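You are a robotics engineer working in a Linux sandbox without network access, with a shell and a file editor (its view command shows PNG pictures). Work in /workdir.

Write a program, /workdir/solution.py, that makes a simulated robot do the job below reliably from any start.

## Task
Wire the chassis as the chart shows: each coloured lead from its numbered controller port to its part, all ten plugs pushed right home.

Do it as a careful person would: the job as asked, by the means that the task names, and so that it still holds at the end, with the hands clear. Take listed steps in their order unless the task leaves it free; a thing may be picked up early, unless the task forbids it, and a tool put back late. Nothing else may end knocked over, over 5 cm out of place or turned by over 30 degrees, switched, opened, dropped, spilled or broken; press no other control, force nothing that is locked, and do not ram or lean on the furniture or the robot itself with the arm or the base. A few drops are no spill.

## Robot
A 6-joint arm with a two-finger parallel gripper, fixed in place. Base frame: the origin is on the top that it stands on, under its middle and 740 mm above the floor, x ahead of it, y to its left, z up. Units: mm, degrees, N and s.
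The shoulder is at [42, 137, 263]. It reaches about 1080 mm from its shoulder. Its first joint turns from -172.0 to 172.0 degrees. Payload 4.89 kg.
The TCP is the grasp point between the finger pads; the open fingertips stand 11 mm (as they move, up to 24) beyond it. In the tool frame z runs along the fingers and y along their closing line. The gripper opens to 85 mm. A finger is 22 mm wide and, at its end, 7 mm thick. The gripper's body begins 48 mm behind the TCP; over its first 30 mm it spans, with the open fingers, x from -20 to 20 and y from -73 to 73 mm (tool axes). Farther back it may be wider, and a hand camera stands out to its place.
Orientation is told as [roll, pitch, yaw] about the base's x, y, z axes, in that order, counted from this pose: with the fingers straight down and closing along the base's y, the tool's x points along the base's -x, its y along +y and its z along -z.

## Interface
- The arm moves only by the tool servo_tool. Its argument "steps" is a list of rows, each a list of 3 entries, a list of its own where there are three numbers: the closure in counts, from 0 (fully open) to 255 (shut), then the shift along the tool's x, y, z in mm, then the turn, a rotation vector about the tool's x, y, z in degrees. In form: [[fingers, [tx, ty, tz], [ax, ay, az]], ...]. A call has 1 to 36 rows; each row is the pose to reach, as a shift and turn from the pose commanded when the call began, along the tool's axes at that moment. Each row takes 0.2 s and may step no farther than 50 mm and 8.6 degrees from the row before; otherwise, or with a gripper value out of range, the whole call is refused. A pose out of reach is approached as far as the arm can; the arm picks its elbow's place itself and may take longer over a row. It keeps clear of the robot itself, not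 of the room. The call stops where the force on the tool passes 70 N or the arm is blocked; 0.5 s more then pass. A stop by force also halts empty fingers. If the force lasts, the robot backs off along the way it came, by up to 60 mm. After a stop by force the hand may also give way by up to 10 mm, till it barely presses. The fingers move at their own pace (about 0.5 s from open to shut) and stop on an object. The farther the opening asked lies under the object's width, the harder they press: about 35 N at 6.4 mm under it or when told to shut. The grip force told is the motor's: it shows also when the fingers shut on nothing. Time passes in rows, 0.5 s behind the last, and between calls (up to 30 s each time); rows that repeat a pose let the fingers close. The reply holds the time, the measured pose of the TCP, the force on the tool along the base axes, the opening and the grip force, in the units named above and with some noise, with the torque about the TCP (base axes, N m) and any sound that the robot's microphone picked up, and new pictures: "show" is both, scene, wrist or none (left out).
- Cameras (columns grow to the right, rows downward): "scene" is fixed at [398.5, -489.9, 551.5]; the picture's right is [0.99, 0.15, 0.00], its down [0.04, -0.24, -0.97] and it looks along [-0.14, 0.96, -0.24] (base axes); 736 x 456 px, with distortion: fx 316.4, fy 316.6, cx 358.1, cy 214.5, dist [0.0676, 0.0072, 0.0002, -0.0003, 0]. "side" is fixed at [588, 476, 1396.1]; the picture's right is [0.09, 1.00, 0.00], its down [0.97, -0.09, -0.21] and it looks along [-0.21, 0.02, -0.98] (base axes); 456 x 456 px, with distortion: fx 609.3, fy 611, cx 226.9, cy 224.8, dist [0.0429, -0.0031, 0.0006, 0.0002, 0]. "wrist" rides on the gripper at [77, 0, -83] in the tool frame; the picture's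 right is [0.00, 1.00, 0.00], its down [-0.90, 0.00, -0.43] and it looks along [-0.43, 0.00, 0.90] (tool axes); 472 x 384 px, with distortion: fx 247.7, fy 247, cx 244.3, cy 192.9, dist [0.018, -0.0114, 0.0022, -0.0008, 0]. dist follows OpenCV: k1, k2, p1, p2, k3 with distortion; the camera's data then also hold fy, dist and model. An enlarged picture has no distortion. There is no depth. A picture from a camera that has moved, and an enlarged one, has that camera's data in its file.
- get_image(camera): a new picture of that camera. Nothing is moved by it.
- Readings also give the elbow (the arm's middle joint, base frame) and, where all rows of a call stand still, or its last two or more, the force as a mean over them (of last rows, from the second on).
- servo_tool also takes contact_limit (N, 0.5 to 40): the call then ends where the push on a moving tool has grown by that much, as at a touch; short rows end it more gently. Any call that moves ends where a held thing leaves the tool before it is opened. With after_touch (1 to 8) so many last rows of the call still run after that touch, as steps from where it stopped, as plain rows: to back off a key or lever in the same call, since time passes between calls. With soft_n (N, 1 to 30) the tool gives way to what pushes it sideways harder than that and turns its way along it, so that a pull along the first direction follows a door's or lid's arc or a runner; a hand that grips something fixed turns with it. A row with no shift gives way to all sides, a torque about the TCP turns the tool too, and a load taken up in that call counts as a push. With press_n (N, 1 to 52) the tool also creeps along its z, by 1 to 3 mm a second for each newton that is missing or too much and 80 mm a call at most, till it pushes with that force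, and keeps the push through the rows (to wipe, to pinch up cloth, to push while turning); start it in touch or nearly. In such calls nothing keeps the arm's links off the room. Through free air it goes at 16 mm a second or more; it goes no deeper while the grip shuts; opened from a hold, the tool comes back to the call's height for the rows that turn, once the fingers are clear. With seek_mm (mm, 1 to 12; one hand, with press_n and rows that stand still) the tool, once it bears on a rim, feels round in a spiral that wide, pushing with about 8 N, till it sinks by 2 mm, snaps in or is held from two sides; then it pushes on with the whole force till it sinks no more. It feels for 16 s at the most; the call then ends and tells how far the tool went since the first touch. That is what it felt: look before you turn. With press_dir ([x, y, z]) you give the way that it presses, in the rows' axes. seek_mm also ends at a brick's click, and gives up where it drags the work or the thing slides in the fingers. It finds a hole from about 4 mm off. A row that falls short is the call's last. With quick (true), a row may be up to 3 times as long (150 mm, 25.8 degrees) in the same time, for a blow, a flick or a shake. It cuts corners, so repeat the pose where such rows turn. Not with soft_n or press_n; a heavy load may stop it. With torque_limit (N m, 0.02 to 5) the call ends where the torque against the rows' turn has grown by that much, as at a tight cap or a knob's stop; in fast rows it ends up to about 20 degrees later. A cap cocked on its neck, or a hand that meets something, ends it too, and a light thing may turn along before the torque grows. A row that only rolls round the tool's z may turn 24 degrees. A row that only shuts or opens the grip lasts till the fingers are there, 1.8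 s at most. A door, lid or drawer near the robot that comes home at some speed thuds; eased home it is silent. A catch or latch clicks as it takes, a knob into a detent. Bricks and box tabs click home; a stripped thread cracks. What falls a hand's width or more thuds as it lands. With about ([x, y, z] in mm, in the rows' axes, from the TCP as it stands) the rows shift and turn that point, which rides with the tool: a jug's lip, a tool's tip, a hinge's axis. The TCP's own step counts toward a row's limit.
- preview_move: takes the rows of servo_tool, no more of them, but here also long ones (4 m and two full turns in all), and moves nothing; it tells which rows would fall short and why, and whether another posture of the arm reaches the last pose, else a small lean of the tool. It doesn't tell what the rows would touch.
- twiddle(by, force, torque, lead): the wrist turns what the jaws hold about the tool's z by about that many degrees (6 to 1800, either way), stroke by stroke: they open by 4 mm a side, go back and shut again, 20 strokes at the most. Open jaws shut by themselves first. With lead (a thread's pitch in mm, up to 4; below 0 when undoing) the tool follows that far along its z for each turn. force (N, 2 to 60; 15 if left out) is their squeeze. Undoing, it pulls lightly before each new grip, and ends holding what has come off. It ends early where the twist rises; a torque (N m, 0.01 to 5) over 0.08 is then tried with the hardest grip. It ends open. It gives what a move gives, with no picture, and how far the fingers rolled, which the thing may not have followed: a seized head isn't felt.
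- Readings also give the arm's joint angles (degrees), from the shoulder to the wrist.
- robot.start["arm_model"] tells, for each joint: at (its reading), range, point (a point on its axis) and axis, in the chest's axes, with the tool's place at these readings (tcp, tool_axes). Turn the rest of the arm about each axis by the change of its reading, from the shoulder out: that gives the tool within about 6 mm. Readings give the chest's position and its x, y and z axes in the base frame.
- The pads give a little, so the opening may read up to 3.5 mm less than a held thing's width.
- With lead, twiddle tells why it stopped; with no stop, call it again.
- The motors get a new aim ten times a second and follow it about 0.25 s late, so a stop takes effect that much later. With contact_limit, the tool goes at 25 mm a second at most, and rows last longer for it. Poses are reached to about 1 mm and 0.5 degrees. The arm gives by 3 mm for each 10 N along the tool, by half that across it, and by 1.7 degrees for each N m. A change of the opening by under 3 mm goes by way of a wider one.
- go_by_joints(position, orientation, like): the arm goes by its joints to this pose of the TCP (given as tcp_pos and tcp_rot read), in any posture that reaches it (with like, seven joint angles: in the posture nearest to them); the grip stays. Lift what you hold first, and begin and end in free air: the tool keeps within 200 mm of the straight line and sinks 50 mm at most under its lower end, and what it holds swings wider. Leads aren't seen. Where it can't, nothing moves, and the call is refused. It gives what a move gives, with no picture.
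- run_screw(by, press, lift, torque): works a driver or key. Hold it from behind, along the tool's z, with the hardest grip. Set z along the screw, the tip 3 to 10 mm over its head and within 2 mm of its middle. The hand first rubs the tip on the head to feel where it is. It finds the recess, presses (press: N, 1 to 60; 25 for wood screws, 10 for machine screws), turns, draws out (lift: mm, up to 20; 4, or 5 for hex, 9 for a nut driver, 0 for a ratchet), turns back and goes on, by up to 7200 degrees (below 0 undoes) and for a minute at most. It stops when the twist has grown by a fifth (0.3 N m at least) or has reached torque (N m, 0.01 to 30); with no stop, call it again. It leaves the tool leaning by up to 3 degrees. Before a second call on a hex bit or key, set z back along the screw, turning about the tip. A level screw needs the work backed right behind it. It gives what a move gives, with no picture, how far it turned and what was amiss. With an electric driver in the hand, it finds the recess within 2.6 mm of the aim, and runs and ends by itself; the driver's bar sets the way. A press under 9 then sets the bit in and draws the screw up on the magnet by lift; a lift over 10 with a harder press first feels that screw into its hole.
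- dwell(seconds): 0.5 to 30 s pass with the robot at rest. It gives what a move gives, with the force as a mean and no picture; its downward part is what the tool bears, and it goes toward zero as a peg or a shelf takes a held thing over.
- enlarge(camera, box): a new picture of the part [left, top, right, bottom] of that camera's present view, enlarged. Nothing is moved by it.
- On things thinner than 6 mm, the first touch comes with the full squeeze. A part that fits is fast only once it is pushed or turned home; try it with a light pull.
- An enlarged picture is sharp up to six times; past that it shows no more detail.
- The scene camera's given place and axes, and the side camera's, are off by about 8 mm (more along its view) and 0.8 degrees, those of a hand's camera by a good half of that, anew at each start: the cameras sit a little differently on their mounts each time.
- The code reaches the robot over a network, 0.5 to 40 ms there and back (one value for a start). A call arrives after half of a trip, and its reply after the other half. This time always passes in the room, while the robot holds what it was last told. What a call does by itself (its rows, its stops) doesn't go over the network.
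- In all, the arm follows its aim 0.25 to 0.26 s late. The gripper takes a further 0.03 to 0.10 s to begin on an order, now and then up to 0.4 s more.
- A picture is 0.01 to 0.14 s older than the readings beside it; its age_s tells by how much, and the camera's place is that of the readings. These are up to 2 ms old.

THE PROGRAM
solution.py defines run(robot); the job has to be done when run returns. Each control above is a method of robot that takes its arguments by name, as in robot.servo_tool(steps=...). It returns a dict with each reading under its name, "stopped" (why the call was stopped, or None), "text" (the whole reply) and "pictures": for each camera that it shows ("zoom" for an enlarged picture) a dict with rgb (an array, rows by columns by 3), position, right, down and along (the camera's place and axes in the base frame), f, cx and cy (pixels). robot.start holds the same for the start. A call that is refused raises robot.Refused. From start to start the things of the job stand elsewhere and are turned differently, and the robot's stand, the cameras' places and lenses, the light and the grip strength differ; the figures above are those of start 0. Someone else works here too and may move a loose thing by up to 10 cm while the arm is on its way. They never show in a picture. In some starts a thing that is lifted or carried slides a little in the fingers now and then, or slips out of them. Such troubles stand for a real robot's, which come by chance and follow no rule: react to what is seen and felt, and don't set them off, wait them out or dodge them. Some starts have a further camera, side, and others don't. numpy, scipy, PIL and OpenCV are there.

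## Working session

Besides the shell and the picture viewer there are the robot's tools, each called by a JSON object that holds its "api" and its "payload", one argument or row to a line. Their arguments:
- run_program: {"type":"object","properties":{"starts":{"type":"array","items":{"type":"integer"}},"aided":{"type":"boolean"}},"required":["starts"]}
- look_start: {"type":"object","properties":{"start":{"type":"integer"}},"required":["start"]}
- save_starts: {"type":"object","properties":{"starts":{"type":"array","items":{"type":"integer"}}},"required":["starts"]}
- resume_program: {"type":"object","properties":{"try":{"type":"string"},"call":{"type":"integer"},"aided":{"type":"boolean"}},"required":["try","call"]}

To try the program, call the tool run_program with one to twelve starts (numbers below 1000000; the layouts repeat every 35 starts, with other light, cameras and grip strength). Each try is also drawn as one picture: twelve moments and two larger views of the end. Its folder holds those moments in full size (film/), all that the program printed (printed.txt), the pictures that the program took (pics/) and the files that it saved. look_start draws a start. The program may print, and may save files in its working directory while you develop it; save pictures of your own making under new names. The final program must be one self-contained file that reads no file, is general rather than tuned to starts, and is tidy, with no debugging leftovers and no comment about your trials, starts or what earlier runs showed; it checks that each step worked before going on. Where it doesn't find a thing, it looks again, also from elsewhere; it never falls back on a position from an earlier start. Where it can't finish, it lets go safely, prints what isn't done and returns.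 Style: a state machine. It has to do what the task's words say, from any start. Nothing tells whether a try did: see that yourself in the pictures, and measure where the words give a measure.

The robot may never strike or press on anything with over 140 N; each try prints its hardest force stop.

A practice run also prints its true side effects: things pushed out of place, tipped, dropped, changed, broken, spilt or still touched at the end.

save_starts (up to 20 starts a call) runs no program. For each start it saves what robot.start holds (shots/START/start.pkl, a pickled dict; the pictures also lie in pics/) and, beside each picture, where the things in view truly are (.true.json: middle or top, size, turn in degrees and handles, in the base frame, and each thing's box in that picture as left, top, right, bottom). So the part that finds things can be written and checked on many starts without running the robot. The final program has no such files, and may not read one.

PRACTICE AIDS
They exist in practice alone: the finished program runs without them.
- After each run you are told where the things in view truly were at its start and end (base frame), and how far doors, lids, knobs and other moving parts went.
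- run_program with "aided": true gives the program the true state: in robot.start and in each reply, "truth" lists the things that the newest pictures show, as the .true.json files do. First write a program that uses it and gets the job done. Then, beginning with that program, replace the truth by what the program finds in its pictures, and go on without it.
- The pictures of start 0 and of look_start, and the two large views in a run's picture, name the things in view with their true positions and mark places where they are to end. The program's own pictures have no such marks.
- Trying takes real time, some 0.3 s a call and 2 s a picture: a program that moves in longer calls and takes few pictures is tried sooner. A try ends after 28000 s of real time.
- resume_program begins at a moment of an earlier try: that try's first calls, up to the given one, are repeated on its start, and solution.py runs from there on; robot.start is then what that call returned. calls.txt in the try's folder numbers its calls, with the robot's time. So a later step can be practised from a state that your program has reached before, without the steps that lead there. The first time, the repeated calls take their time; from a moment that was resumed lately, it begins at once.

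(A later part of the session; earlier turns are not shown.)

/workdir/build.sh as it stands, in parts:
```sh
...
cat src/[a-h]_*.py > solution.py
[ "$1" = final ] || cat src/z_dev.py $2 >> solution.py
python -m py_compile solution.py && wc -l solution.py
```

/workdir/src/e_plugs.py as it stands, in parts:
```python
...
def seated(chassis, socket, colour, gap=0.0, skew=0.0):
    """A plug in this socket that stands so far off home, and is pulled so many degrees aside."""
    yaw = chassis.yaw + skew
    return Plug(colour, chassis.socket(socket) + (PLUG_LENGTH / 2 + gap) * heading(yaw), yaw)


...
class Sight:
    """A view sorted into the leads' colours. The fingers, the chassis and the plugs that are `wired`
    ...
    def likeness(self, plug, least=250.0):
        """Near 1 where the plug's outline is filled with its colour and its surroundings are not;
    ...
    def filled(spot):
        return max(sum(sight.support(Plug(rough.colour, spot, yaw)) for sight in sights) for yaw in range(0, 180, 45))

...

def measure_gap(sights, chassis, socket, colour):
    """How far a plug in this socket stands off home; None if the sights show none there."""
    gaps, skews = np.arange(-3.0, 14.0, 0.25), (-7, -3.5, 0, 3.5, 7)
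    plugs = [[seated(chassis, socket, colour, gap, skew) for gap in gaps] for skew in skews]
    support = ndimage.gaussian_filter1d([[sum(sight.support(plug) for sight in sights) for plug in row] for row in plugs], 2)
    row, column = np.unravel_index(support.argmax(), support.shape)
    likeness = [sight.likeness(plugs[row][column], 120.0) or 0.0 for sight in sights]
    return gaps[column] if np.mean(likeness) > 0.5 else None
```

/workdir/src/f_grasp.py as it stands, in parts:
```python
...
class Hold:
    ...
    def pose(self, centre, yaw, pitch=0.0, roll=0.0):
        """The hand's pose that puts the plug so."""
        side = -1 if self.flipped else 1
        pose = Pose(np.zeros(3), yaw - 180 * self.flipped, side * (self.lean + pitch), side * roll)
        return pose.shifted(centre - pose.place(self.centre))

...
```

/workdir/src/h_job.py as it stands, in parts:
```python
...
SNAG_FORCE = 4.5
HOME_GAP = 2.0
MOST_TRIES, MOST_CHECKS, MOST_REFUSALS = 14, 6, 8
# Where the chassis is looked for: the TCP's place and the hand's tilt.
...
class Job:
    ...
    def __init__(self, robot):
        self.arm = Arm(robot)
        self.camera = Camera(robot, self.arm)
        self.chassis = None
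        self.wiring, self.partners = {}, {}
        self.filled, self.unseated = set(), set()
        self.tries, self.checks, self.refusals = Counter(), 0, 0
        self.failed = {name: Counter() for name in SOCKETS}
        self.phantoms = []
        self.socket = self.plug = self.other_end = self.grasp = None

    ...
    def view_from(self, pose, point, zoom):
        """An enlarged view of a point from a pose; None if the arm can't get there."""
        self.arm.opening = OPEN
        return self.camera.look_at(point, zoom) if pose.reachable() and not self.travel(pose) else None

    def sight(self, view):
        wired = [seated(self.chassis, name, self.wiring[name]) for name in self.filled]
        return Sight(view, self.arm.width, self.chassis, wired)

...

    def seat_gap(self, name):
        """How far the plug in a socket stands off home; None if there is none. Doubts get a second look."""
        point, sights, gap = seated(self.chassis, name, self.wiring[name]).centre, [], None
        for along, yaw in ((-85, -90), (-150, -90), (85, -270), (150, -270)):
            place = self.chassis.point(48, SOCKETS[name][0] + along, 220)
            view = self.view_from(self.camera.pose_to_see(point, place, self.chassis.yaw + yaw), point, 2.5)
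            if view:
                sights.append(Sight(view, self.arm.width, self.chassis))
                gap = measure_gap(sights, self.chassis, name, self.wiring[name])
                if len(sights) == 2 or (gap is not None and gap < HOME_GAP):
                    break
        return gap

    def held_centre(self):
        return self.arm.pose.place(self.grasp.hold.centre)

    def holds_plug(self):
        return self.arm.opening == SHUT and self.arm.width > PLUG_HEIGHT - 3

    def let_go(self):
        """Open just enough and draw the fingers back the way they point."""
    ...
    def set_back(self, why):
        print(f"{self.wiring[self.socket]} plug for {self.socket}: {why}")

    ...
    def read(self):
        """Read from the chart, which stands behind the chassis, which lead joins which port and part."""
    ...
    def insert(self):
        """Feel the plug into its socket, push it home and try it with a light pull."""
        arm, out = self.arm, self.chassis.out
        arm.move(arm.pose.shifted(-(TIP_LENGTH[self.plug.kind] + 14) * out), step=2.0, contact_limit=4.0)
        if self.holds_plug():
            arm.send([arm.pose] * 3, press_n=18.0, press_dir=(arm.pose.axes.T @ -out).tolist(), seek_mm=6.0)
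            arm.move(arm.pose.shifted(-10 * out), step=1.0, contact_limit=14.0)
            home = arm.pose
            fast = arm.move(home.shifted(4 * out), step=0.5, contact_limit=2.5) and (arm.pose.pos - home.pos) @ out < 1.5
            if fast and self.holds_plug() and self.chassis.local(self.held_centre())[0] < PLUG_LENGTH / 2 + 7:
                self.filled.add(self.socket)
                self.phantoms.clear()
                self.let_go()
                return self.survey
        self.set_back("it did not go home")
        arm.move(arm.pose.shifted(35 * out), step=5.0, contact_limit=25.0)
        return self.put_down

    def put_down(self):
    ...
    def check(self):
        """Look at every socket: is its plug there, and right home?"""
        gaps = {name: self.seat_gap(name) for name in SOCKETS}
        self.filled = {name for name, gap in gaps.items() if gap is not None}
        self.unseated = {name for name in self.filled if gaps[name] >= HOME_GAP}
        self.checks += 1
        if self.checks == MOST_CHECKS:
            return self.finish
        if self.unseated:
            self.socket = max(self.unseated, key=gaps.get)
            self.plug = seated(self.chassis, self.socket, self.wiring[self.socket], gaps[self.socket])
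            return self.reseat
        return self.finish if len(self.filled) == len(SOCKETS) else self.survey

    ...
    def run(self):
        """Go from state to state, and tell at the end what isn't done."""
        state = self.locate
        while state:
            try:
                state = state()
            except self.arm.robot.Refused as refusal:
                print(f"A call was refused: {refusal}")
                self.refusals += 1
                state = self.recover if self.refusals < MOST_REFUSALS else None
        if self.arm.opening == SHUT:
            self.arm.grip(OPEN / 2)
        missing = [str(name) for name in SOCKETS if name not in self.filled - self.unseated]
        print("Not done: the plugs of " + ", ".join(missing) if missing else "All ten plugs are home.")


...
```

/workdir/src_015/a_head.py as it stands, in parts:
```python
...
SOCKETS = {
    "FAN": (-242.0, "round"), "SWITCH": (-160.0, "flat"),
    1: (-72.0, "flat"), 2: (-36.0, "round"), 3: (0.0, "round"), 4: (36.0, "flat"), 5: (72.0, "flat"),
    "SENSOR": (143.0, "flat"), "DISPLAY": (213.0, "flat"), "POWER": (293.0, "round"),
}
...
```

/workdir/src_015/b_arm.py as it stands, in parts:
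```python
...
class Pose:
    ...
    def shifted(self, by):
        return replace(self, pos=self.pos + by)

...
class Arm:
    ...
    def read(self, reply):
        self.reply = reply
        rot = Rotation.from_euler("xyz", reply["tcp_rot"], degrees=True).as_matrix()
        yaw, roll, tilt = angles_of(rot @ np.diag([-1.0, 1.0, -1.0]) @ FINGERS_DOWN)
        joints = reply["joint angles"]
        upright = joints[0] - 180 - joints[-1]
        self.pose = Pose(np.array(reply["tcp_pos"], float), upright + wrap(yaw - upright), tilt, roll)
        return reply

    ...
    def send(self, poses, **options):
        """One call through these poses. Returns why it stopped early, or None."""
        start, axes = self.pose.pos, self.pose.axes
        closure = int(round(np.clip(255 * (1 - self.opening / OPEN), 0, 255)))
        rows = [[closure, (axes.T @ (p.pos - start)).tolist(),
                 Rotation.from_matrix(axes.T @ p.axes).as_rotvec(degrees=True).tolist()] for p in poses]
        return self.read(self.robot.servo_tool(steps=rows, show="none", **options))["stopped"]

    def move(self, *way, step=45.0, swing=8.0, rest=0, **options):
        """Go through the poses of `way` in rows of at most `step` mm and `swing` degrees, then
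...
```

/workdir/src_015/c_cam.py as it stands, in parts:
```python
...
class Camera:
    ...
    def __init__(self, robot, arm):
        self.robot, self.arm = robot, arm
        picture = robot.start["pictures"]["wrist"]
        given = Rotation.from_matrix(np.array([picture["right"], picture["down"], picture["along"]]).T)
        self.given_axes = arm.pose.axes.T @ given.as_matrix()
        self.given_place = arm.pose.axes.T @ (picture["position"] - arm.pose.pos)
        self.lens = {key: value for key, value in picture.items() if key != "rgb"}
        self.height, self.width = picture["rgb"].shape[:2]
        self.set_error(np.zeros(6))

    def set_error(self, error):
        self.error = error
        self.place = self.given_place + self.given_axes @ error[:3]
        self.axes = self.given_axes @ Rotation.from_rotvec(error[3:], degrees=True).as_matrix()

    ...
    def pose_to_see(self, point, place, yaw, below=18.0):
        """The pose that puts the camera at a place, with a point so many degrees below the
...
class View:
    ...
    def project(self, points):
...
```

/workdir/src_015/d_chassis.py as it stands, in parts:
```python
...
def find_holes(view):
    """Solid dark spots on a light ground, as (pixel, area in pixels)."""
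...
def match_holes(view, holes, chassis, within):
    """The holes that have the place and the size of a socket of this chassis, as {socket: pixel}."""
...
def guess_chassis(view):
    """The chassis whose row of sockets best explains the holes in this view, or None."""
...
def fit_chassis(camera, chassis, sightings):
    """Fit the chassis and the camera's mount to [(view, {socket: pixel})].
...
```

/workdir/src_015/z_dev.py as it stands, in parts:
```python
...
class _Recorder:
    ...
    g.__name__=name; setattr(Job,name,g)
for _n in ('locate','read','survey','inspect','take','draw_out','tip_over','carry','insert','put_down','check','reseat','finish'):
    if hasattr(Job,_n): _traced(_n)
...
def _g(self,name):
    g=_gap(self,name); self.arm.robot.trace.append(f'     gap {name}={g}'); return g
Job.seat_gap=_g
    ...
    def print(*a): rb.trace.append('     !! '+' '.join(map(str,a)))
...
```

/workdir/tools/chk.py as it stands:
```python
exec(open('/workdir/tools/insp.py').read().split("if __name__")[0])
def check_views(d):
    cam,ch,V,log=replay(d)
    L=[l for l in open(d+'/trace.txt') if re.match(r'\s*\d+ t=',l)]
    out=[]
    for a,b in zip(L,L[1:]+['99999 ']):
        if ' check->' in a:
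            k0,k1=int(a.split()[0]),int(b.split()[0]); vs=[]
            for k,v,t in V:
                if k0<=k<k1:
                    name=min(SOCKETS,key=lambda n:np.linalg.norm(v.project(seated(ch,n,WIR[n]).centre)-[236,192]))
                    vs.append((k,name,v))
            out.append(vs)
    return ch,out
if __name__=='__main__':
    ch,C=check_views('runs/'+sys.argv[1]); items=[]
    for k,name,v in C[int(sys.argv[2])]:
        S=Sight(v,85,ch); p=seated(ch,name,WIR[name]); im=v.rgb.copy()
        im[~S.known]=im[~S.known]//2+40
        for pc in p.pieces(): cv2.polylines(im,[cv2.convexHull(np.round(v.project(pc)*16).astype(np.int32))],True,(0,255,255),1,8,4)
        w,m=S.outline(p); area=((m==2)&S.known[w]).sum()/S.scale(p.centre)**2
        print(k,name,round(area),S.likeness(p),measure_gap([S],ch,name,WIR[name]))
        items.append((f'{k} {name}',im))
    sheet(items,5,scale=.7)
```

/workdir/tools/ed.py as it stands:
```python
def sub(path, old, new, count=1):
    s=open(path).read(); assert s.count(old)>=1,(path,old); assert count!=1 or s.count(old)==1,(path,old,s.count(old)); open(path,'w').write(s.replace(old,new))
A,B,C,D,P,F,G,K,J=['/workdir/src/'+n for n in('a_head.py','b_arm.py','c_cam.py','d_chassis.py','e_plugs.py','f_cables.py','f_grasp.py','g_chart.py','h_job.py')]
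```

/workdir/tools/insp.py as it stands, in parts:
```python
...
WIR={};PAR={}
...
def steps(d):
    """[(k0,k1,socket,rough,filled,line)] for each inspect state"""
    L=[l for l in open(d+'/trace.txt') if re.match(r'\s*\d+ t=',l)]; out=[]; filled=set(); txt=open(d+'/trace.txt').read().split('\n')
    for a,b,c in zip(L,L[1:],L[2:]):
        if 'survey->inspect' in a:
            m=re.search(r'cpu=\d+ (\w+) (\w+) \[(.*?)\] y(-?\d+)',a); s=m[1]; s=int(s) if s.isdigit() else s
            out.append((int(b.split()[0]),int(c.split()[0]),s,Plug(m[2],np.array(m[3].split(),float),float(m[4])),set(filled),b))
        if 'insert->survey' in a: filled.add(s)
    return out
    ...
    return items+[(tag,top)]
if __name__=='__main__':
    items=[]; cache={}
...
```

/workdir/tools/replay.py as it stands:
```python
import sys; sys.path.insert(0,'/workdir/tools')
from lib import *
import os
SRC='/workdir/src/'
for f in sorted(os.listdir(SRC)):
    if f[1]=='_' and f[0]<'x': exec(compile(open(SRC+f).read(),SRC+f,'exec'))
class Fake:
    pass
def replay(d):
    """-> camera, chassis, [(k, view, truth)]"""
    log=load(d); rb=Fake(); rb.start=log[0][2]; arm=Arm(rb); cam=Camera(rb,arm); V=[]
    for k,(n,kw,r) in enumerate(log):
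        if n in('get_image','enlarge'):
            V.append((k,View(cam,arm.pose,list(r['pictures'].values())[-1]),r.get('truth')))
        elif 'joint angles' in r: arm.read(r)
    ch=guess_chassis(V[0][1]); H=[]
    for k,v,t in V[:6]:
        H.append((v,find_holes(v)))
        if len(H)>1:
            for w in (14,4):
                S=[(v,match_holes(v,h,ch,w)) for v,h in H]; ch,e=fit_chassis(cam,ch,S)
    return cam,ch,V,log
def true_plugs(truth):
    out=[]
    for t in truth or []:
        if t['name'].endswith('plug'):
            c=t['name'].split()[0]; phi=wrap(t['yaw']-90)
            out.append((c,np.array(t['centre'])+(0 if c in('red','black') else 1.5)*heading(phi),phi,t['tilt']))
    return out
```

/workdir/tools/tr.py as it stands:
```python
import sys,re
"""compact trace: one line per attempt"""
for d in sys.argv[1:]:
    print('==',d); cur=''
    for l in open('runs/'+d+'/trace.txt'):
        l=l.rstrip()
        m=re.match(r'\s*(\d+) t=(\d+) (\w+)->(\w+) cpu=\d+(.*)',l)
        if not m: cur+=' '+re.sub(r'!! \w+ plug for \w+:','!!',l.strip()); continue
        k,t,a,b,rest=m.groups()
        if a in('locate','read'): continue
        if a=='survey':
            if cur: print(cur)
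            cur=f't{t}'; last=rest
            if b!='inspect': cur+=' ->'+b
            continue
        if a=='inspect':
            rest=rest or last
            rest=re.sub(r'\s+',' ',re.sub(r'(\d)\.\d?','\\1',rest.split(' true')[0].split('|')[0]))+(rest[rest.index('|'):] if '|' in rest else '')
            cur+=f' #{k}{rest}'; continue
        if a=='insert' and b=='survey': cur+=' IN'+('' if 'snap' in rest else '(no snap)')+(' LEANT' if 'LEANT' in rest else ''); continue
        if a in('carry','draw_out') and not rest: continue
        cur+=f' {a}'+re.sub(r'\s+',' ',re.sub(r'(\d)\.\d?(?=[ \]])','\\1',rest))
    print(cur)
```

```bash
cd /workdir && python - <<'EOF'
exec(open('/workdir/tools/ed.py').read())
s=open(P).read(); i=s.index('def measure_gap')
open(P,'w').write(s[:i]+'''def measure_gap(sight, chassis, socket, colour):
    """How far a plug in this socket stands off home; None if the sight shows none there."""
    gaps, skews = np.arange(-3.0, 14.0, 0.2), (-7, -3.5, 0, 3.5, 7)
    plugs = [[seated(chassis, socket, colour, gap, skew) for gap in gaps] for skew in skews]
    support = ndimage.gaussian_filter1d([[sight.support(plug) for plug in row] for row in plugs], 2.5)
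    row, column = np.unravel_index(support.argmax(), support.shape)
    return gaps[column] if (sight.likeness(plugs[row][column], 120.0) or 0.0) > 0.5 else None


''')
s=open(J).read(); i=s.index('    def seat_gap'); j=s.index('    def held_centre')
open(J,'w').write(s[:i]+'''    def seat_gap(self, name):
        """How far the plug in a socket stands off home; None if no view shows one there."""
        point = seated(self.chassis, name, self.wiring[name]).centre
        for along, yaw in ((-85, -90), (85, -270), (-150, -90), (150, -270)):
            place = self.chassis.point(48, SOCKETS[name][0] + along, 220)
            view = self.view_from(self.camera.pose_to_see(point, place, self.chassis.yaw + yaw), point, 2.5)
            gap = view and measure_gap(Sight(view, self.arm.width, self.chassis), self.chassis, name, self.wiring[name])
            if gap is not None:
                return gap
        return None

'''+s[j:])
sub(J,'HOME_GAP = 2.0','''# The most that a plug may seem to stand off home when it has just been pushed in, and may creep out after that.
HOME_GAP, HOME_CREEP = 2.0, 0.7''')
sub(J,'''        self.filled, self.unseated = set(), set()
''','''        self.filled, self.fast, self.seats = set(), set(), {}
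''')
sub(J,'''                self.filled.add(self.socket)
                self.phantoms.clear()
                self.let_go()
                return self.survey
        self.set_back("it did not go home")
        arm.move(arm.pose.shifted(35 * out), step=5.0, contact_limit=25.0)
        return self.put_down
''','''                self.fast.add(self.socket)
        if self.socket in self.fast or not self.holds_plug():
            self.let_go()
            return self.confirm
        self.set_back("it did not go home")
        arm.move(arm.pose.shifted(35 * out), step=5.0, contact_limit=25.0)
        return self.put_down

    def confirm(self):
        """Look at the plug that was let go at its socket, and note how it sits there."""
        gap = self.seats[self.socket] = self.seat_gap(self.socket)
        if gap is None or gap > HOME_GAP:
            self.fast.discard(self.socket)
        if gap is None:
            self.filled.discard(self.socket)
            self.set_back("it is not in its socket")
        else:
            self.filled.add(self.socket)
            self.phantoms.clear()
        return self.survey
''')
sub(J,'''        self.unseated = {name for name in self.filled if gaps[name] >= HOME_GAP}
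        self.checks += 1
        if self.checks == MOST_CHECKS:
            return self.finish
        if self.unseated:
            self.socket = max(self.unseated, key=gaps.get)
''','''        self.fast = {name for name in self.fast & self.filled if gaps[name] < self.seats[name] + HOME_CREEP}
        self.checks += 1
        if self.checks == MOST_CHECKS:
            return self.finish
        if self.filled - self.fast:
            self.socket = max(self.filled - self.fast, key=gaps.get)
''')
sub(J,'if name not in self.filled - self.unseated]','if name not in self.fast]')
sub(J,'MOST_TRIES, MOST_CHECKS, MOST_REFUSALS = 14, 6, 8','MOST_TRIES, MOST_CHECKS, MOST_REFUSALS = 14, 8, 8')
sub('src/z_dev.py',"'put_down','check'","'put_down','confirm','recover','check'")
sub('src/z_dev.py',"gap {name}={g}'","g{name}={g if g is None else round(g,1)}'")
sub('tools/tr.py',"b=='survey': cur+=' IN'","b in('survey','confirm'): cur+=' IN'")
sub('tools/tr.py',"a in('carry','draw_out') and","a in('carry','draw_out','confirm') and")
sub('tools/insp.py',"if 'insert->survey' in a:","if 'insert->survey' in a or 'insert->confirm' in a:")
sub('tools/chk.py',"measure_gap([S],","measure_gap(S,")
EOF
./build.sh; sed -n '/def insert/,/def confirm/p' src/h_job.py
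```

```text
1584 solution.py
    def insert(self):
        """Feel the plug into its socket, push it home and try it with a light pull."""
        arm, out = self.arm, self.chassis.out
        arm.move(arm.pose.shifted(-(TIP_LENGTH[self.plug.kind] + 14) * out), step=2.0, contact_limit=4.0)
        if self.holds_plug():
            arm.send([arm.pose] * 3, press_n=18.0, press_dir=(arm.pose.axes.T @ -out).tolist(), seek_mm=6.0)
            arm.move(arm.pose.shifted(-10 * out), step=1.0, contact_limit=14.0)
            home = arm.pose
            fast = arm.move(home.shifted(4 * out), step=0.5, contact_limit=2.5) and (arm.pose.pos - home.pos) @ out < 1.5
            if fast and self.holds_plug() and self.chassis.local(self.held_centre())[0] < PLUG_LENGTH / 2 + 7:
                self.fast.add(self.socket)
        if self.socket in self.fast or not self.holds_plug():
            self.let_go()
            return self.confirm
        self.set_back("it did not go home")
        arm.move(arm.pose.shifted(35 * out), step=5.0, contact_limit=25.0)
        return self.put_down

    def confirm(self):
```

{"api": "run_program", "payload": {
  "starts": [1,13,17,28,2,5],
  "aided": true
}}

```text
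start 1: the program ran to its end; ended at 679 s after 348 calls; force stops 0; side effects: none; picture: runs/016_start1/film.png
truly, at the start (base frame, mm): yellow lead middle [408.0, 715.0, 3.0]; yellow plug middle [338.0, 664.0, 7.0], turned 111.0 degrees; yellow plug middle [313.0, 730.0, 7.0], turned 111.0 degrees; black lead middle [457.0, 310.0, 5.0]; black plug middle [345.0, 300.0, 7.0], turned 65.0 degrees; black plug middle [384.0, 402.0, 7.0], turned 68.0 degrees; red lead middle [377.0, 483.0, 3.0]; red plug middle [241.0, 433.0, 7.0], turned 72.0 degrees; red plug middle [292.0, 585.0, 7.0], turned 72.0 degrees; white lead middle [434.0, 219.0, 4.0]; white plug middle [344.0, 183.0, 7.0], turned 90.0 degrees; white plug middle [350.0, 245.0, 8.0], turned 99.0 degrees; blue lead middle [476.0, 795.0, 3.0]; blue plug middle [382.0, 751.0, 7.0], turned 93.0 degrees; blue plug middle [379.0, 831.0, 7.0], turned 93.0 degrees
truly, at the end (base frame, mm): yellow lead middle [308.0, 372.0, 34.0]; yellow plug middle [227.0, 338.0, 49.0], turned 90.0 degrees; yellow plug middle [227.0, 426.0, 49.0], turned 90.0 degrees; black lead middle [319.0, 358.0, 33.0]; black plug middle [229.0, 256.0, 49.0], turned 90.0 degrees; black plug middle [229.0, 462.0, 49.0], turned 90.0 degrees; red lead middle [317.0, 647.0, 26.0]; red plug middle [229.0, 498.0, 49.0], turned 90.0 degrees; red plug middle [229.0, 790.0, 49.0], turned 88.0 degrees; white lead middle [310.0, 588.0, 32.0]; white plug middle [227.0, 534.0, 49.0], turned 90.0 degrees; white plug middle [227.0, 641.0, 49.0], turned 90.0 degrees; blue lead middle [318.0, 640.0, 35.0]; blue plug middle [227.0, 570.0, 48.0], turned 90.0 degrees; blue plug middle [227.0, 711.0, 49.0], turned 90.0 degrees
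0 setbacks; ['     !! All ten plugs are home.'] 1533 s

start 13: the program ran to its end; ended at 718 s after 375 calls; force stops 0; side effects: none; picture: runs/016_start13/film.png
truly, at the start (base frame, mm): yellow lead middle [371.0, 596.0, 3.0]; yellow plug middle [284.0, 565.0, 7.0], turned 87.0 degrees; yellow plug middle [287.0, 635.0, 7.0], turned 87.0 degrees; black lead middle [394.0, 344.0, 3.0]; black plug middle [311.0, 263.0, 7.0], turned 106.0 degrees; black plug middle [281.0, 369.0, 7.0], turned 106.0 degrees; red lead middle [399.0, 527.0, 4.0]; red plug middle [290.0, 440.0, 7.0], turned 93.0 degrees; red plug middle [282.0, 600.0, 7.0], turned 93.0 degrees; white lead middle [421.0, 193.0, 3.0]; white plug middle [337.0, 151.0, 7.0], turned 95.0 degrees; white plug middle [331.0, 221.0, 7.0], turned 95.0 degrees; blue lead middle [397.0, 807.0, 3.0]; blue plug middle [310.0, 750.0, 7.0], turned 100.0 degrees; blue plug middle [295.0, 829.0, 7.0], turned 100.0 degrees; wiring chart middle [-22.0, 455.0, 133.0], turned 91.0 degrees
truly, at the end (base frame, mm): yellow lead middle [309.0, 385.0, 32.0]; yellow plug middle [228.0, 338.0, 48.0], turned 90.0 degrees; yellow plug middle [228.0, 426.0, 49.0], turned 89.0 degrees; black lead middle [318.0, 355.0, 28.0]; black plug middle [230.0, 256.0, 49.0], turned 90.0 degrees; black plug middle [230.0, 461.0, 49.0], turned 88.0 degrees; red lead middle [316.0, 643.0, 23.0]; red plug middle [230.0, 498.0, 49.0], turned 90.0 degrees; red plug middle [229.0, 790.0, 48.0], turned 89.0 degrees; white lead middle [312.0, 587.0, 36.0]; white plug middle [228.0, 534.0, 48.0], turned 90.0 degrees; white plug middle [228.0, 641.0, 48.0], turned 89.0 degrees; blue lead middle [319.0, 641.0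, 37.0]; blue plug middle [227.0, 570.0, 48.0], turned 90.0 degrees; blue plug middle [228.0, 711.0, 49.0], turned 90.0 degrees
0 setbacks; ['     !! All ten plugs are home.'] 1546 s

start 17: the program ran to its end; ended at 683 s after 342 calls; force stops 0; side effects: none; picture: runs/016_start17/film.png
truly, at the start (base frame, mm): yellow lead middle [345.0, 730.0, 3.0]; yellow plug middle [290.0, 657.0, 7.0], turned 121.0 degrees; yellow plug middle [254.0, 716.0, 7.0], turned 121.0 degrees; black lead middle [350.0, 347.0, 4.0]; black plug middle [256.0, 283.0, 7.0], turned 97.0 degrees; black plug middle [243.0, 392.0, 7.0], turned 97.0 degrees; red lead middle [388.0, 540.0, 3.0]; red plug middle [301.0, 431.0, 7.0], turned 106.0 degrees; red plug middle [256.0, 585.0, 7.0], turned 106.0 degrees; white lead middle [435.0, 287.0, 3.0]; white plug middle [359.0, 230.0, 7.0], turned 105.0 degrees; white plug middle [341.0, 298.0, 7.0], turned 105.0 degrees; blue lead middle [381.0, 823.0, 3.0]; blue plug middle [283.0, 787.0, 7.0], turned 88.0 degrees; blue plug middle [286.0, 867.0, 7.0], turned 88.0 degrees; wiring chart middle [-33.0, 529.0, 133.0], turned 93.0 degrees
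truly, at the end (base frame, mm): yellow lead middle [310.0, 382.0, 34.0]; yellow plug middle [228.0, 338.0, 49.0], turned 90.0 degrees; yellow plug middle [228.0, 426.0, 49.0], turned 90.0 degrees; black lead middle [319.0, 354.0, 36.0]; black plug middle [229.0, 256.0, 49.0], turned 90.0 degrees; black plug middle [230.0, 462.0, 49.0], turned 89.0 degrees; red lead middle [316.0, 642.0, 23.0]; red plug middle [229.0, 498.0, 48.0], turned 91.0 degrees; red plug middle [229.0, 791.0, 49.0], turned 90.0 degrees; white lead middle [310.0, 587.0, 30.0]; white plug middle [227.0, 534.0, 48.0], turned 90.0 degrees; white plug middle [228.0, 641.0, 48.0], turned 89.0 degrees; blue lead middle [319.0, 641.0, 35.0]; blue plug middle [228.0, 570.0, 49.0], turned 90.0 degrees; blue plug middle [228.0, 711.0, 49.0], turned 91.0 degrees
0 setbacks; ['     !! All ten plugs are home.'] 1539 s

start 28: the program ran to its end; ended at 917 s after 495 calls; force stops 0; side effects: none; picture: runs/016_start28/film.png
truly, at the start (base frame, mm): yellow lead middle [417.0, 626.0, 3.0]; yellow plug middle [328.0, 648.0, 7.0], turned 54.0 degrees; yellow plug middle [369.0, 705.0, 7.0], turned 54.0 degrees; black lead middle [359.0, 280.0, 4.0]; black plug middle [257.0, 223.0, 7.0], turned 92.0 degrees; black plug middle [258.0, 329.0, 8.0], turned 95.0 degrees; red lead middle [392.0, 410.0, 5.0]; red plug middle [261.0, 376.0, 7.0], turned 70.0 degrees; red plug middle [312.0, 524.0, 7.0], turned 70.0 degrees; white lead middle [409.0, 185.0, 4.0]; white plug middle [316.0, 169.0, 7.0], turned 78.0 degrees; white plug middle [331.0, 237.0, 7.0], turned 77.0 degrees; blue lead middle [369.0, 759.0, 3.0]; blue plug middle [260.0, 742.0, 7.0], turned 68.0 degrees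; blue plug middle [290.0, 816.0, 7.0], turned 68.0 degrees; wiring chart middle [-43.0, 581.0, 133.0], turned 86.0 degrees
truly, at the end (base frame, mm): yellow lead middle [296.0, 416.0, 41.0]; yellow plug middle [228.0, 339.0, 48.0], turned 93.0 degrees; yellow plug middle [228.0, 426.0, 48.0], turned 91.0 degrees; black lead middle [317.0, 360.0, 25.0]; black plug middle [230.0, 256.0, 48.0], turned 91.0 degrees; black plug middle [230.0, 462.0, 49.0], turned 90.0 degrees; red lead middle [294.0, 612.0, 40.0]; red plug middle [230.0, 498.0, 49.0], turned 89.0 degrees; red plug middle [229.0, 790.0, 48.0], turned 86.0 degrees; white lead middle [312.0, 588.0, 38.0]; white plug middle [227.0, 534.0, 49.0], turned 90.0 degrees; white plug middle [228.0, 641.0, 49.0], turned 90.0 degrees; blue lead middle [315.0, 650.0, 25.0]; blue plug middle [228.0, 570.0, 48.0], turned 91.0 degrees; blue plug middle [228.0, 711.0, 49.0], turned 89.0 degrees
5 setbacks; ['     !! All ten plugs are home.'] 2102 s

start 2: the program ran to its end; ended at 688 s after 359 calls; force stops 0; side effects: none; picture: runs/016_start2/film.png
truly, at the start (base frame, mm): yellow lead middle [352.0, 677.0, 3.0]; yellow plug middle [269.0, 636.0, 7.0], turned 94.0 degrees; yellow plug middle [264.0, 706.0, 7.0], turned 94.0 degrees; black lead middle [380.0, 487.0, 3.0]; black plug middle [309.0, 398.0, 7.0], turned 111.0 degrees; black plug middle [263.0, 498.0, 7.0], turned 114.0 degrees; red lead middle [375.0, 501.0, 5.0]; red plug middle [256.0, 439.0, 7.0], turned 83.0 degrees; red plug middle [269.0, 598.0, 7.0], turned 78.0 degrees; white lead middle [406.0, 216.0, 3.0]; white plug middle [321.0, 175.0, 7.0], turned 94.0 degrees; white plug middle [316.0, 245.0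, 7.0], turned 94.0 degrees; blue lead middle [449.0, 764.0, 3.0]; blue plug middle [345.0, 752.0, 7.0], turned 74.0 degrees; blue plug middle [368.0, 829.0, 7.0], turned 74.0 degrees; wiring chart middle [-64.0, 473.0, 133.0], turned 88.0 degrees
truly, at the end (base frame, mm): yellow lead middle [310.0, 382.0, 33.0]; yellow plug middle [228.0, 338.0, 49.0], turned 90.0 degrees; yellow plug middle [228.0, 426.0, 48.0], turned 90.0 degrees; black lead middle [319.0, 359.0, 29.0]; black plug middle [230.0, 256.0, 48.0], turned 91.0 degrees; black plug middle [229.0, 462.0, 48.0], turned 90.0 degrees; red lead middle [318.0, 643.0, 26.0]; red plug middle [229.0, 498.0, 48.0], turned 90.0 degrees; red plug middle [230.0, 790.0, 49.0], turned 88.0 degrees; white lead middle [311.0, 587.0, 32.0]; white plug middle [228.0, 534.0, 49.0], turned 90.0 degrees; white plug middle [228.0, 641.0, 49.0], turned 90.0 degrees; blue lead middle [319.0, 640.0, 36.0]; blue plug middle [228.0, 570.0, 49.0], turned 90.0 degrees; blue plug middle [227.0, 711.0, 49.0], turned 90.0 degrees
0 setbacks; ['     !! All ten plugs are home.'] 1550 s

start 5: the program ran to its end; ended at 715 s after 355 calls; force stops 0; side effects: none; picture: runs/016_start5/film.png
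truly, at the start (base frame, mm): yellow lead middle [393.0, 644.0, 3.0]; yellow plug middle [300.0, 644.0, 7.0], turned 68.0 degrees; yellow plug middle [327.0, 709.0, 7.0], turned 68.0 degrees; black lead middle [392.0, 338.0, 4.0]; black plug middle [287.0, 291.0, 7.0], turned 87.0 degrees; black plug middle [293.0, 401.0, 7.0], turned 85.0 degrees; red lead middle [391.0, 403.0, 3.0]; red plug middle [267.0, 341.0, 7.0], turned 81.0 degrees; red plug middle [290.0, 499.0, 7.0], turned 82.0 degrees; white lead middle [433.0, 199.0, 3.0]; white plug middle [340.0, 183.0, 7.0], turned 78.0 degrees; white plug middle [354.0, 251.0, 7.0], turned 78.0 degrees; blue lead middle [386.0, 855.0, 3.0]; blue plug middle [314.0, 780.0, 7.0], turned 114.0 degrees; blue plug middle [282.0, 853.0, 7.0], turned 114.0 degrees
truly, at the end (base frame, mm): yellow lead middle [310.0, 384.0, 33.0]; yellow plug middle [228.0, 339.0, 48.0], turned 93.0 degrees; yellow plug middle [228.0, 426.0, 49.0], turned 90.0 degrees; black lead middle [319.0, 360.0, 30.0]; black plug middle [229.0, 256.0, 49.0], turned 90.0 degrees; black plug middle [229.0, 462.0, 48.0], turned 90.0 degrees; red lead middle [319.0, 641.0, 27.0]; red plug middle [230.0, 498.0, 48.0], turned 90.0 degrees; red plug middle [229.0, 791.0, 49.0], turned 89.0 degrees; white lead middle [311.0, 587.0, 33.0]; white plug middle [228.0, 534.0, 49.0], turned 90.0 degrees; white plug middle [227.0, 641.0, 48.0], turned 90.0 degrees; blue lead middle [316.0, 642.0, 25.0]; blue plug middle [228.0, 571.0, 48.0], turned 92.0 degrees; blue plug middle [227.0, 711.0, 48.0], turned 90.0 degrees
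0 setbacks; ['     !! All ten plugs are home.'] 1654 s
```

```bash
cd /workdir; python tools/tr.py 016_start28 016_start13 016_start2 016_start5| cut -c1-250 | sed 's/flip=0 //;s/roll=0 //;s/free=1 //;s/esc=0 //;s/(15, 1.8, 0, 0) //;s/open=[0-9]* //'
```

```text
== 016_start28
t30 #23 FAN black [256 222 7] y3 p0 r-11| !! the way to it is blocked take w=23.6
t63 #38 FAN black [257 222 7] y3 p0 r-11| (8, 1.8, 0, 0) take w=13.9 IN gFAN=0.4
t139 #73 2 black [257 328 7] y7 p0 r4| take w=14.1 IN g2=-1.4
t194 #104 SWITCH yellow [328 646 7 ] y-35 p0 r-0| take w=17.3 IN gSWITCH=0.6
t273 #136 1 yellow [403 430 7] y-91 p-0 r-0| take w=17.0 IN g1=0.0
t331 #166 5 blue [261 740 7] y-22 p1 r0| take w=16.7 IN g5=0.2
t390 #197 DISPLAY blue [295 785 7] y-68 p-0 r1| take w=17.0 IN gDISPLAY=-0.4
t444 #228 3 red [258 374 7 ] y-27 p-0 r0| roll=-13 (8, 1.8, 50, 0) esc=12 !! the fingers met something take w=29 [240 5: F [282 369 28]]
t478 #249 3 red [257 374 7] y-28 p1 r-0| roll=-13 (8, 1.8, 0, 0) take w=14.6 IN g3=-0.2
t532 #280 POWER red [312 523 7] y-16 p-0 r0| take w=14.0 IN gPOWER=-0.2
t596 #311 SENSOR white [298 307 7] y5 p-3 r2| take w=17.2 IN gSENSOR=-0.6
t670 #341 4 white [404 533 9] y89 p0 r-31| flip=1 take w=17.2 IN g4=-0.2
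t719 ->check gFAN=0.6 gSWITCH=0.8 g1=0.6 g2=-0.6 g3=0.6 g4=-0.4 g5=-0.2 gSENSOR=-0.2 gDISPLAY=-0.2 gPOWER=-0.2 check !! it is not right home reseat take w=13.7 IN(no snap) g3=1.0
t775 ->check gFAN=1.0 gSWITCH=0.6 g1=0.8 g2=-0.6 g3=0.4 g4=0.0 g5=0.2 gSENSOR=-0.4 gDISPLAY=-0.6 gPOWER=-0.2 check !! it is not right home reseat take w=16.8 IN(no snap) g1=1.0
t829 ->check gFAN=0.4 gSWITCH=0.6 g1=0.4 g2=-0.6 g3=0.4 g4=-0.2 g5=0.2 gSENSOR=-0.4 gDISPLAY=-0.2 gPOWER=-0.6 check !! it is not right home reseat take w=13.9 IN(no snap) g2=-0.2
t890 ->check gFAN=0.6 gSWITCH=0.6 g1=1.0 g2=0.0 g3=0.8 g4=0.0 g5=0.0 gSENSOR=-0.2 gDISPLAY=-0.2 gPOWER=-0.6 check finish !! All ten plugs are home.
== 016_start13
t30 #23 SWITCH yellow [285 565 6] y-3 p0 r0| take w=17.2 IN gSWITCH=0.6
t110 #55 3 red [289 440 6] y3 p1 r1| take w=14.1 IN g3=0.4
t161 #85 1 yellow [415 438 6] y-102 p-0 r0| take w=17.0 IN g1=0.4
t220 #116 POWER red [291 578 6] y15 p0 r0| take w=14.2 IN gPOWER=0.6
t281 #147 FAN black [310 263 6] y15 p0 r0| flip=1 take w=13.9 IN gFAN=-0.8
t341 #176 2 black [279 367 6] y1 p-0 r0| (25, 1.8, 0, 0) esc=12 take w=14.0 IN g2=0.2
t399 #206 SENSOR white [332 221 6] y4 p0 r-0| (8, 1.8, 0, 0) take w=16.8 IN gSENSOR=0.2
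t468 #238 4 white [383 468 6] y93 p-0 r-1| flip=1 take w=16.9 IN g4=0.0
t530 #269 5 blue [311 750 6] y10 p0 r0| (25, 1.8, 36, 0) esc=54 take w=16.9 IN g5=0.6
t606 #303 DISPLAY blue [318 776 6] y-65 p0 r-1| (15, 1.8, 0, 28) free=0 esc=38 take w=17.3
t645 #328 DISPLAY blue [355 772 6] y-75 p-0 r0| take w=17.1 IN gDISPLAY=0.2
t692 ->check gFAN=-0.4 gSWITCH=0.4 g1=0.6 g2=0.2 g3=0.6 g4=0.2 g5=0.2 gSENSOR=0.0 gDISPLAY=0.4 gPOWER=0.6 check finish !! All ten plugs are home.
== 016_start2
t30 #23 FAN black [309 398 7] y21 p1 r1| take w=13.9 IN gFAN=-1.4
t97 #55 2 black [262 488 7] y-31 p0 r1| take w=13.9 IN g2=0.0
t148 #86 SWITCH yellow [271 636 6] y4 p0 r-0| take w=17.4 IN gSWITCH=1.0
t225 #118 3 red [247 437 7] y-16 p-3 r0| (35, 1.8, 12, 0) esc=12 take w=14.0 IN g3=0.6
t286 #152 1 yellow [411 423 9] y-101 p0 r-22| take w=17.1 IN g1=0.4
t344 #183 POWER red [269 598 7 ] y-4 p1 r0| take w=14.0 IN gPOWER=1.4
t408 #214 SENSOR white [317 245 7 ] y4 p-0 r-1| esc=12 take w=17.3 IN gSENSOR=0.8
t491 #247 4 white [403 542 7 ] y90 p-0 r-0| flip=1 take w=17.1 IN g4=0.4
t549 #278 5 blue [347 752 6] y-16 p0 r0| (25, 1.8, 12, 0) esc=24 take w=16.8 IN g5=0.8
t612 #311 DISPLAY blue [362 780 7] y-82 p0 r0| esc=12 take w=17.2 IN gDISPLAY=0.8
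t661 ->check gFAN=-1.0 gSWITCH=0.4 g1=0.8 g2=0.2 g3=0.8 g4=0.6 g5=0.8 gSENSOR=1.0 gDISPLAY=0.8 gPOWER=1.0 check finish !! All ten plugs are home.
== 016_start5
t30 #23 SWITCH yellow [302 643 6] y-23 p0 r0| take w=17.2 IN gSWITCH=-0.2
t109 #52 5 blue [315 780 6] y23 p0 r1| take w=17.2 IN g5=0.2
t172 #81 DISPLAY blue [321 778 6] y-67 p0 r0| take w=17.3 IN gDISPLAY=-0.2
t240 #112 POWER red [290 498 6] y-8 p1 r0| take w=14.0 IN gPOWER=0.4
t304 #141 3 red [315 413 6] y70 p0 r2| flip=1 take w=14.2 IN g3=0.8
t370 #178 1 yellow [308 545 13] y-69 p-27 r3| take w=16.7 IN g1=-0.2
t436 #215 FAN black [286 297 6] y44 p0 r4| flip=1 (15, 1.8, -12, 0) esc=24 take w=14.0 IN gFAN=0.0
t500 #248 2 black [256 549 11] y-41 p-25 r-4| roll=-13 (35, 1.8, 0, 0) esc=12 take w=14.1 IN g2=-0.4
t553 #280 SENSOR white [355 251 6] y-12 p-0 r1| esc=12 take w=17.2 IN gSENSOR=-0.2
t640 #312 4 white [406 534 6] y91 p-0 r-0| flip=1 take w=16.7 IN g4=-0.2
t688 ->check gFAN=0.0 gSWITCH=0.2 g1=0.2 g2=-0.6 g3=0.4 g4=-0.4 g5=0.4 gSENSOR=-0.2 gDISPLAY=0.0 gPOWER=0.4 check finish !! All ten plugs are home.
```

View /workdir/runs/016_start28/film.png

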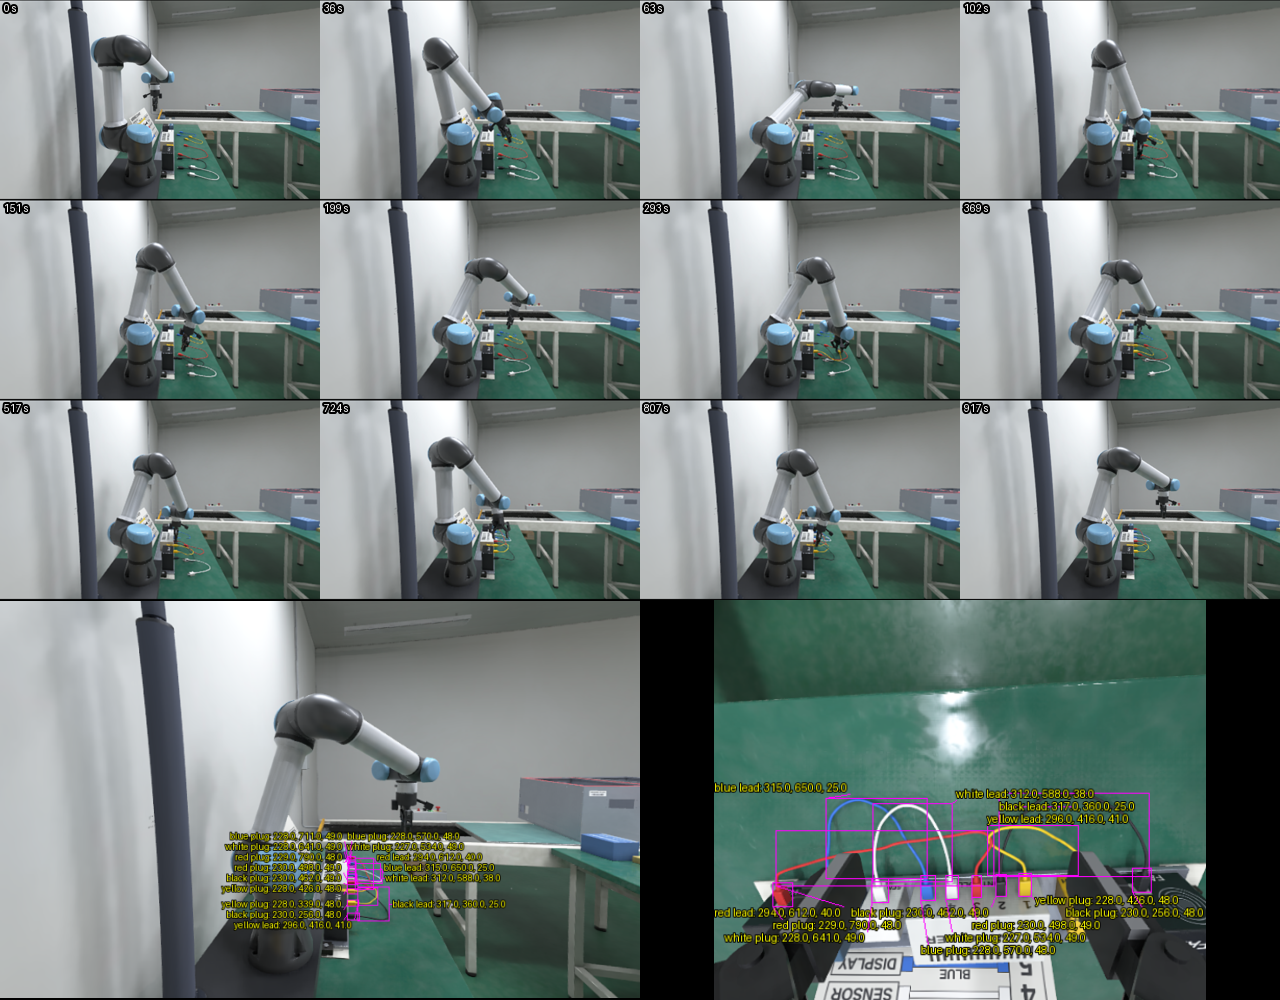

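```bash
cd /workdir && python - <<'EOF'
exec(open('/workdir/tools/insp.py').read().split("if __name__")[0])
np.set_printoptions(precision=4)
cam,ch,V,log=replay('runs/016_start28')
for k in range(23,34):
    n,kw,r=log[k]
    if n=='servo_tool': print(k,len(kw['steps']),r['tcp_pos'],r['tcp_rot'],r['joint angles'],r['elbow'],r['force'],(r['stopped'] or '')[:200])
print(log[30][2]['text'])
k,v,t=V[-3]; r=log[k][2]; print({a:b for a,b in r.items() if a not in('pictures','truth')}); print({a:b for a,b in r['pictures']['zoom'].items() if a!='rgb'})
for k,v,t in V[-12:]:
    p=log[k][2]['pictures']; p=list(p.values())[-1]
    ax=np.array([p['right'],p['down'],p['along']]).T
    print(k,(v.pose.pos+v.tool@cam.given_place-p['position']).round(2),Rotation.from_matrix((v.tool@cam.given_axes).T@ax).as_rotvec(degrees=True).round(3))
EOF
```

```text
23 20 [296.9, 269.8, 175.5] [0.0, -17.4, 20.4] [28.5, -10.6, 0.0, 151.4, 158.0, 92.4, 7.7] [-11.9, -30.3, 680.1] [-0.4, 0.0, 0.4] 
24 19 [192.4, 265.3, 151.5] [0.1, -20.4, -120.0] [42.2, -2.2, 0.0, 136.9, 115.3, 96.2, 163.2] [42.3, -5.5, 688.0] [-0.3, 0.8, 0.0] 
26 4 [295.9, 290.1, 167.6] [-0.1, -39.6, -120.3] [38.7, 17.9, 0.0, 112.2, 92.3, 103.2, 163.5] [158.2, 87.5, 669.0] [-0.5, 0.2, 0.1] 
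28 4 [319.9, 192.8, 149.6] [0.2, -20.0, -120.2] [21.8, 1.5, 0.0, 134.8, 120.4, 102.3, 143.8] [67.2, 10.2, 686.8] [-0.1, -0.7, 0.2] 
30 20 [303.2, 203.7, 146.7] [0.1, -17.9, 10.0] [16.6, -11.5, 0.0, 159.7, 166.0, 91.9, 6.2] [-20.0, -19.4, 678.6] [0.7, -0.5, -0.3] 
31 20 [408.7, 273.3, 197.2] [0.0, -15.4, 169.4] [16.5, 7.4, 0.0, 118.5, 112.1, 83.0, -153.7] [112.8, 22.3, 682.5] [0.1, -0.3, -0.7] 
32 2 [414.7, 277.0, 200.8] [-0.2, -14.9, 176.5] [17.6, 8.3, 0.0, 116.7, 111.0, 84.5, -159.6] [113.6, 24.0, 684.9] [0.1, -0.4, 0.2] 
time: 51.3
tcp_pos: [303.2, 203.7, 146.7]
tcp_rot: [0.1, -17.9, 10.0]
force: [0.7, -0.5, -0.3]
torque: [0.04, 0.01, 0.0]
grip_width: 23.6
grasp_force: 0.1
joint angles: [16.6, -11.5, 0.0, 159.7, 166.0, 91.9, 6.2]
elbow: [-20.0, -19.4, 678.6]
out of reach, approached as far as the arm can: row 17 (row 17: the arm would meet the robot's body; short by 1.0 mm and 5.0 degrees)
joints allow a turn about the tool's z of: [160.0, -180.0]
chest position: [-0.1, -0.0, 263.0]
chest axes: [[1.0, 0.0, 0.0], [0.0, 1.0, 0.0], [0.0, 0.0, 1.0]]
{'stopped': None, 'text': '2.48 times; it has an f, cx and cy of its own', '2.48 times; it has an f, cx and cy of its own': ''}
{'position': array([265.9, 547.8, 228.9]), 'right': array([-1.    , -0.0026,  0.0018]), 'down': array([-0.0005,  0.7171,  0.697 ]), 'along': array([-0.0031,  0.697 , -0.7171]), 'f': 614.3, 'cx': 121.7, 'cy': 394.8, 'age_s': 0.116}
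458 [ 0.8   0.16 -0.12] [ 0.072 -0.05  -0.009]
472 [ 1.05  0.07 -0.46] [ 0.005  0.019 -0.006]
475 [-0.09  1.41 -0.46] [ 0.025  0.023 -0.017]
478 [ 0.78 -0.03 -0.36] [ 0.09  -0.008  0.038]
480 [ 0.78  0.27 -0.06] [-0.007  0.016 -0.042]
482 [ 1.1   0.01 -0.31] [ 0.046 -0.049  0.002]
484 [ 1.08  0.27 -0.44] [ 0.048 -0.022 -0.018]
486 [0.88 0.17 0.06] [0.044 0.013 0.008]
488 [ 0.78  0.07 -0.24] [ 0.036  0.006 -0.019]
490 [ 0.92 -0.02 -0.21] [ 0.018  0.062 -0.027]
492 [ 0.84 -0.02 -0.21] [ 0.043 -0.106 -0.   ]
494 [ 0.76  0.18 -0.41] [ 0.057 -0.029  0.024]
```

```bash
cd /workdir && cat > /tmp/t1.py <<'EOF'
exec(open('/workdir/tools/insp.py').read().split("if __name__")[0])
np.set_printoptions(precision=2)
import collections
for d in sys.argv[1:]:
  for mode in (0,1):
    cam,ch,V,log=replay('runs/'+d)
    if mode:
        O=[]
        for k,v,t in V:
            p=list(log[k][2]['pictures'].values())[-1]
            ax=Rotation.from_matrix(np.array([p['right'],p['down'],p['along']]).T).as_matrix()
            tool=ax@cam.given_axes.T; pos=p['position']-tool@cam.given_place
            O.append(np.r_[v.pose.pos-pos,v.tool.T@(v.pose.pos-pos)])
            v.tool=tool; v.pose=replace(v.pose,pos=pos)
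        O=np.array(O); print('offset mean',O.mean(0),'sd',O.std(0))
    cam.set_error(np.zeros(6)); ch=guess_chassis(V[0][1]); H=[]
    for k,v,t in V[:6]:
        H.append((v,find_holes(v)))
        if len(H)>1:
            for w in (14,4):
                S=[(v,match_holes(v,h,ch,w)) for v,h in H]; ch,e=fit_chassis(cam,ch,S)
    print(d,mode,'misfit',round(e,3),ch.origin,round(ch.yaw,3),cam.error)
    L=[l for l in open('runs/'+d+'/trace.txt') if re.match(r'\s*\d+ t=',l)]; R=collections.defaultdict(list)
    for a,b in zip(L,L[1:]+['99999 ']):
        if ' check->' in a or ' confirm->' in a:
            k0,k1=int(a.split()[0]),int(b.split()[0])
            for k,v,t in V:
                if k0<=k<k1:
                    n=min(SOCKETS,key=lambda n:np.linalg.norm(v.project(seated(ch,n,WIR[n]).centre)-[236,192]))
                    g=measure_gap(Sight(v,85,ch),ch,n,WIR[n]); R[n].append(None if g is None else round(float(g),1))
    print('  ',dict(R))
EOF
python /tmp/t1.py 016_start28 016_start2
```

```text
016_start28 0 misfit 0.124 [214.75 497.95  48.18] -0.149 [ 1.78  0.9  11.12 -0.1   0.13  0.48]
   {'FAN': [0.4, 0.6, 1.0, 0.4, 0.6], 2: [-1.4, -0.6, -0.6, -0.6, -0.2, 0.0], 'SWITCH': [0.6, 0.8, 0.6, 0.6, 0.6], 1: [0.0, 0.6, 0.8, 1.0, 0.4, 1.0], 5: [0.2, -0.2, 0.2, 0.2, 0.0], 'DISPLAY': [-0.4, -0.2, -0.6, -0.2, -0.2], 3: [-0.2, 0.6, 1.0, 0.4, 0.4, 0.8], 'POWER': [-0.2, -0.2, -0.2, -0.6, -0.6], 'SENSOR': [-0.6, -0.2, -0.4, -0.4, -0.2], 4: [-0.2, -0.4, 0.0, -0.2, 0.0]}
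offset mean [ 0.9   0.68 -0.26  0.66 -0.9   0.01] sd [0.29 0.48 0.18 0.55 0.29 0.25]
016_start28 1 misfit 0.131 [214.59 497.15  47.94] -0.098 [ 1.5  -0.23 10.77 -0.18  0.13  0.41]
   {'FAN': [0.4, 0.2, 0.2, 0.4, 0.4], 2: [-1.2, -1.0, -1.0, -1.0, -0.8, -0.6], 'SWITCH': [0.0, 0.6, 0.4, 0.4, 0.2], 1: [0.2, 0.4, 0.6, 0.4, 0.0, 0.4], 5: [0.2, -0.2, 0.0, -0.2, -0.2], 'DISPLAY': [-0.4, -0.4, -0.4, -0.4, -0.2], 3: [-0.2, 0.2, 0.4, 0.2, 0.4, 0.6], 'POWER': [-0.6, -0.4, -0.4, -0.4, -0.6], 'SENSOR': [-0.8, -0.4, -0.6, -0.6, -0.6], 4: [-0.6, -0.6, -0.8, -0.4, -0.6]}
016_start2 0 misfit 0.077 [215.11 498.49  48.1 ] 0.036 [-1.79  4.24  1.08 -0.59  0.63  0.49]
   {'FAN': [-1.4, -1.0], 2: [0.0, 0.2], 'SWITCH': [1.0, 0.4], 3: [0.6, 0.8], 1: [0.4, 0.8], 'POWER': [1.4, 1.0], 'SENSOR': [0.8, 1.0], 4: [0.4, 0.6], 5: [0.8, 0.8], 'DISPLAY': [0.8, 0.8]}
offset mean [ 1.66  1.12 -0.32  1.32 -1.58 -0.19] sd [0.31 0.71 0.23 0.59 0.3  0.29]
016_start2 1 misfit 0.118 [214.22 497.24  48.27] 0.086 [-2.15  3.36  0.6  -0.6   0.6   0.41]
   {'FAN': [-1.0, -0.6], 2: [-0.2, 0.0], 'SWITCH': [0.2, 0.2], 3: [0.2, 0.4], 1: [0.0, 0.4], 'POWER': [1.2, 1.2], 'SENSOR': [0.4, 0.8], 4: [0.0, 0.4], 5: [0.2, 0.6], 'DISPLAY': [0.8, 0.4]}
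```

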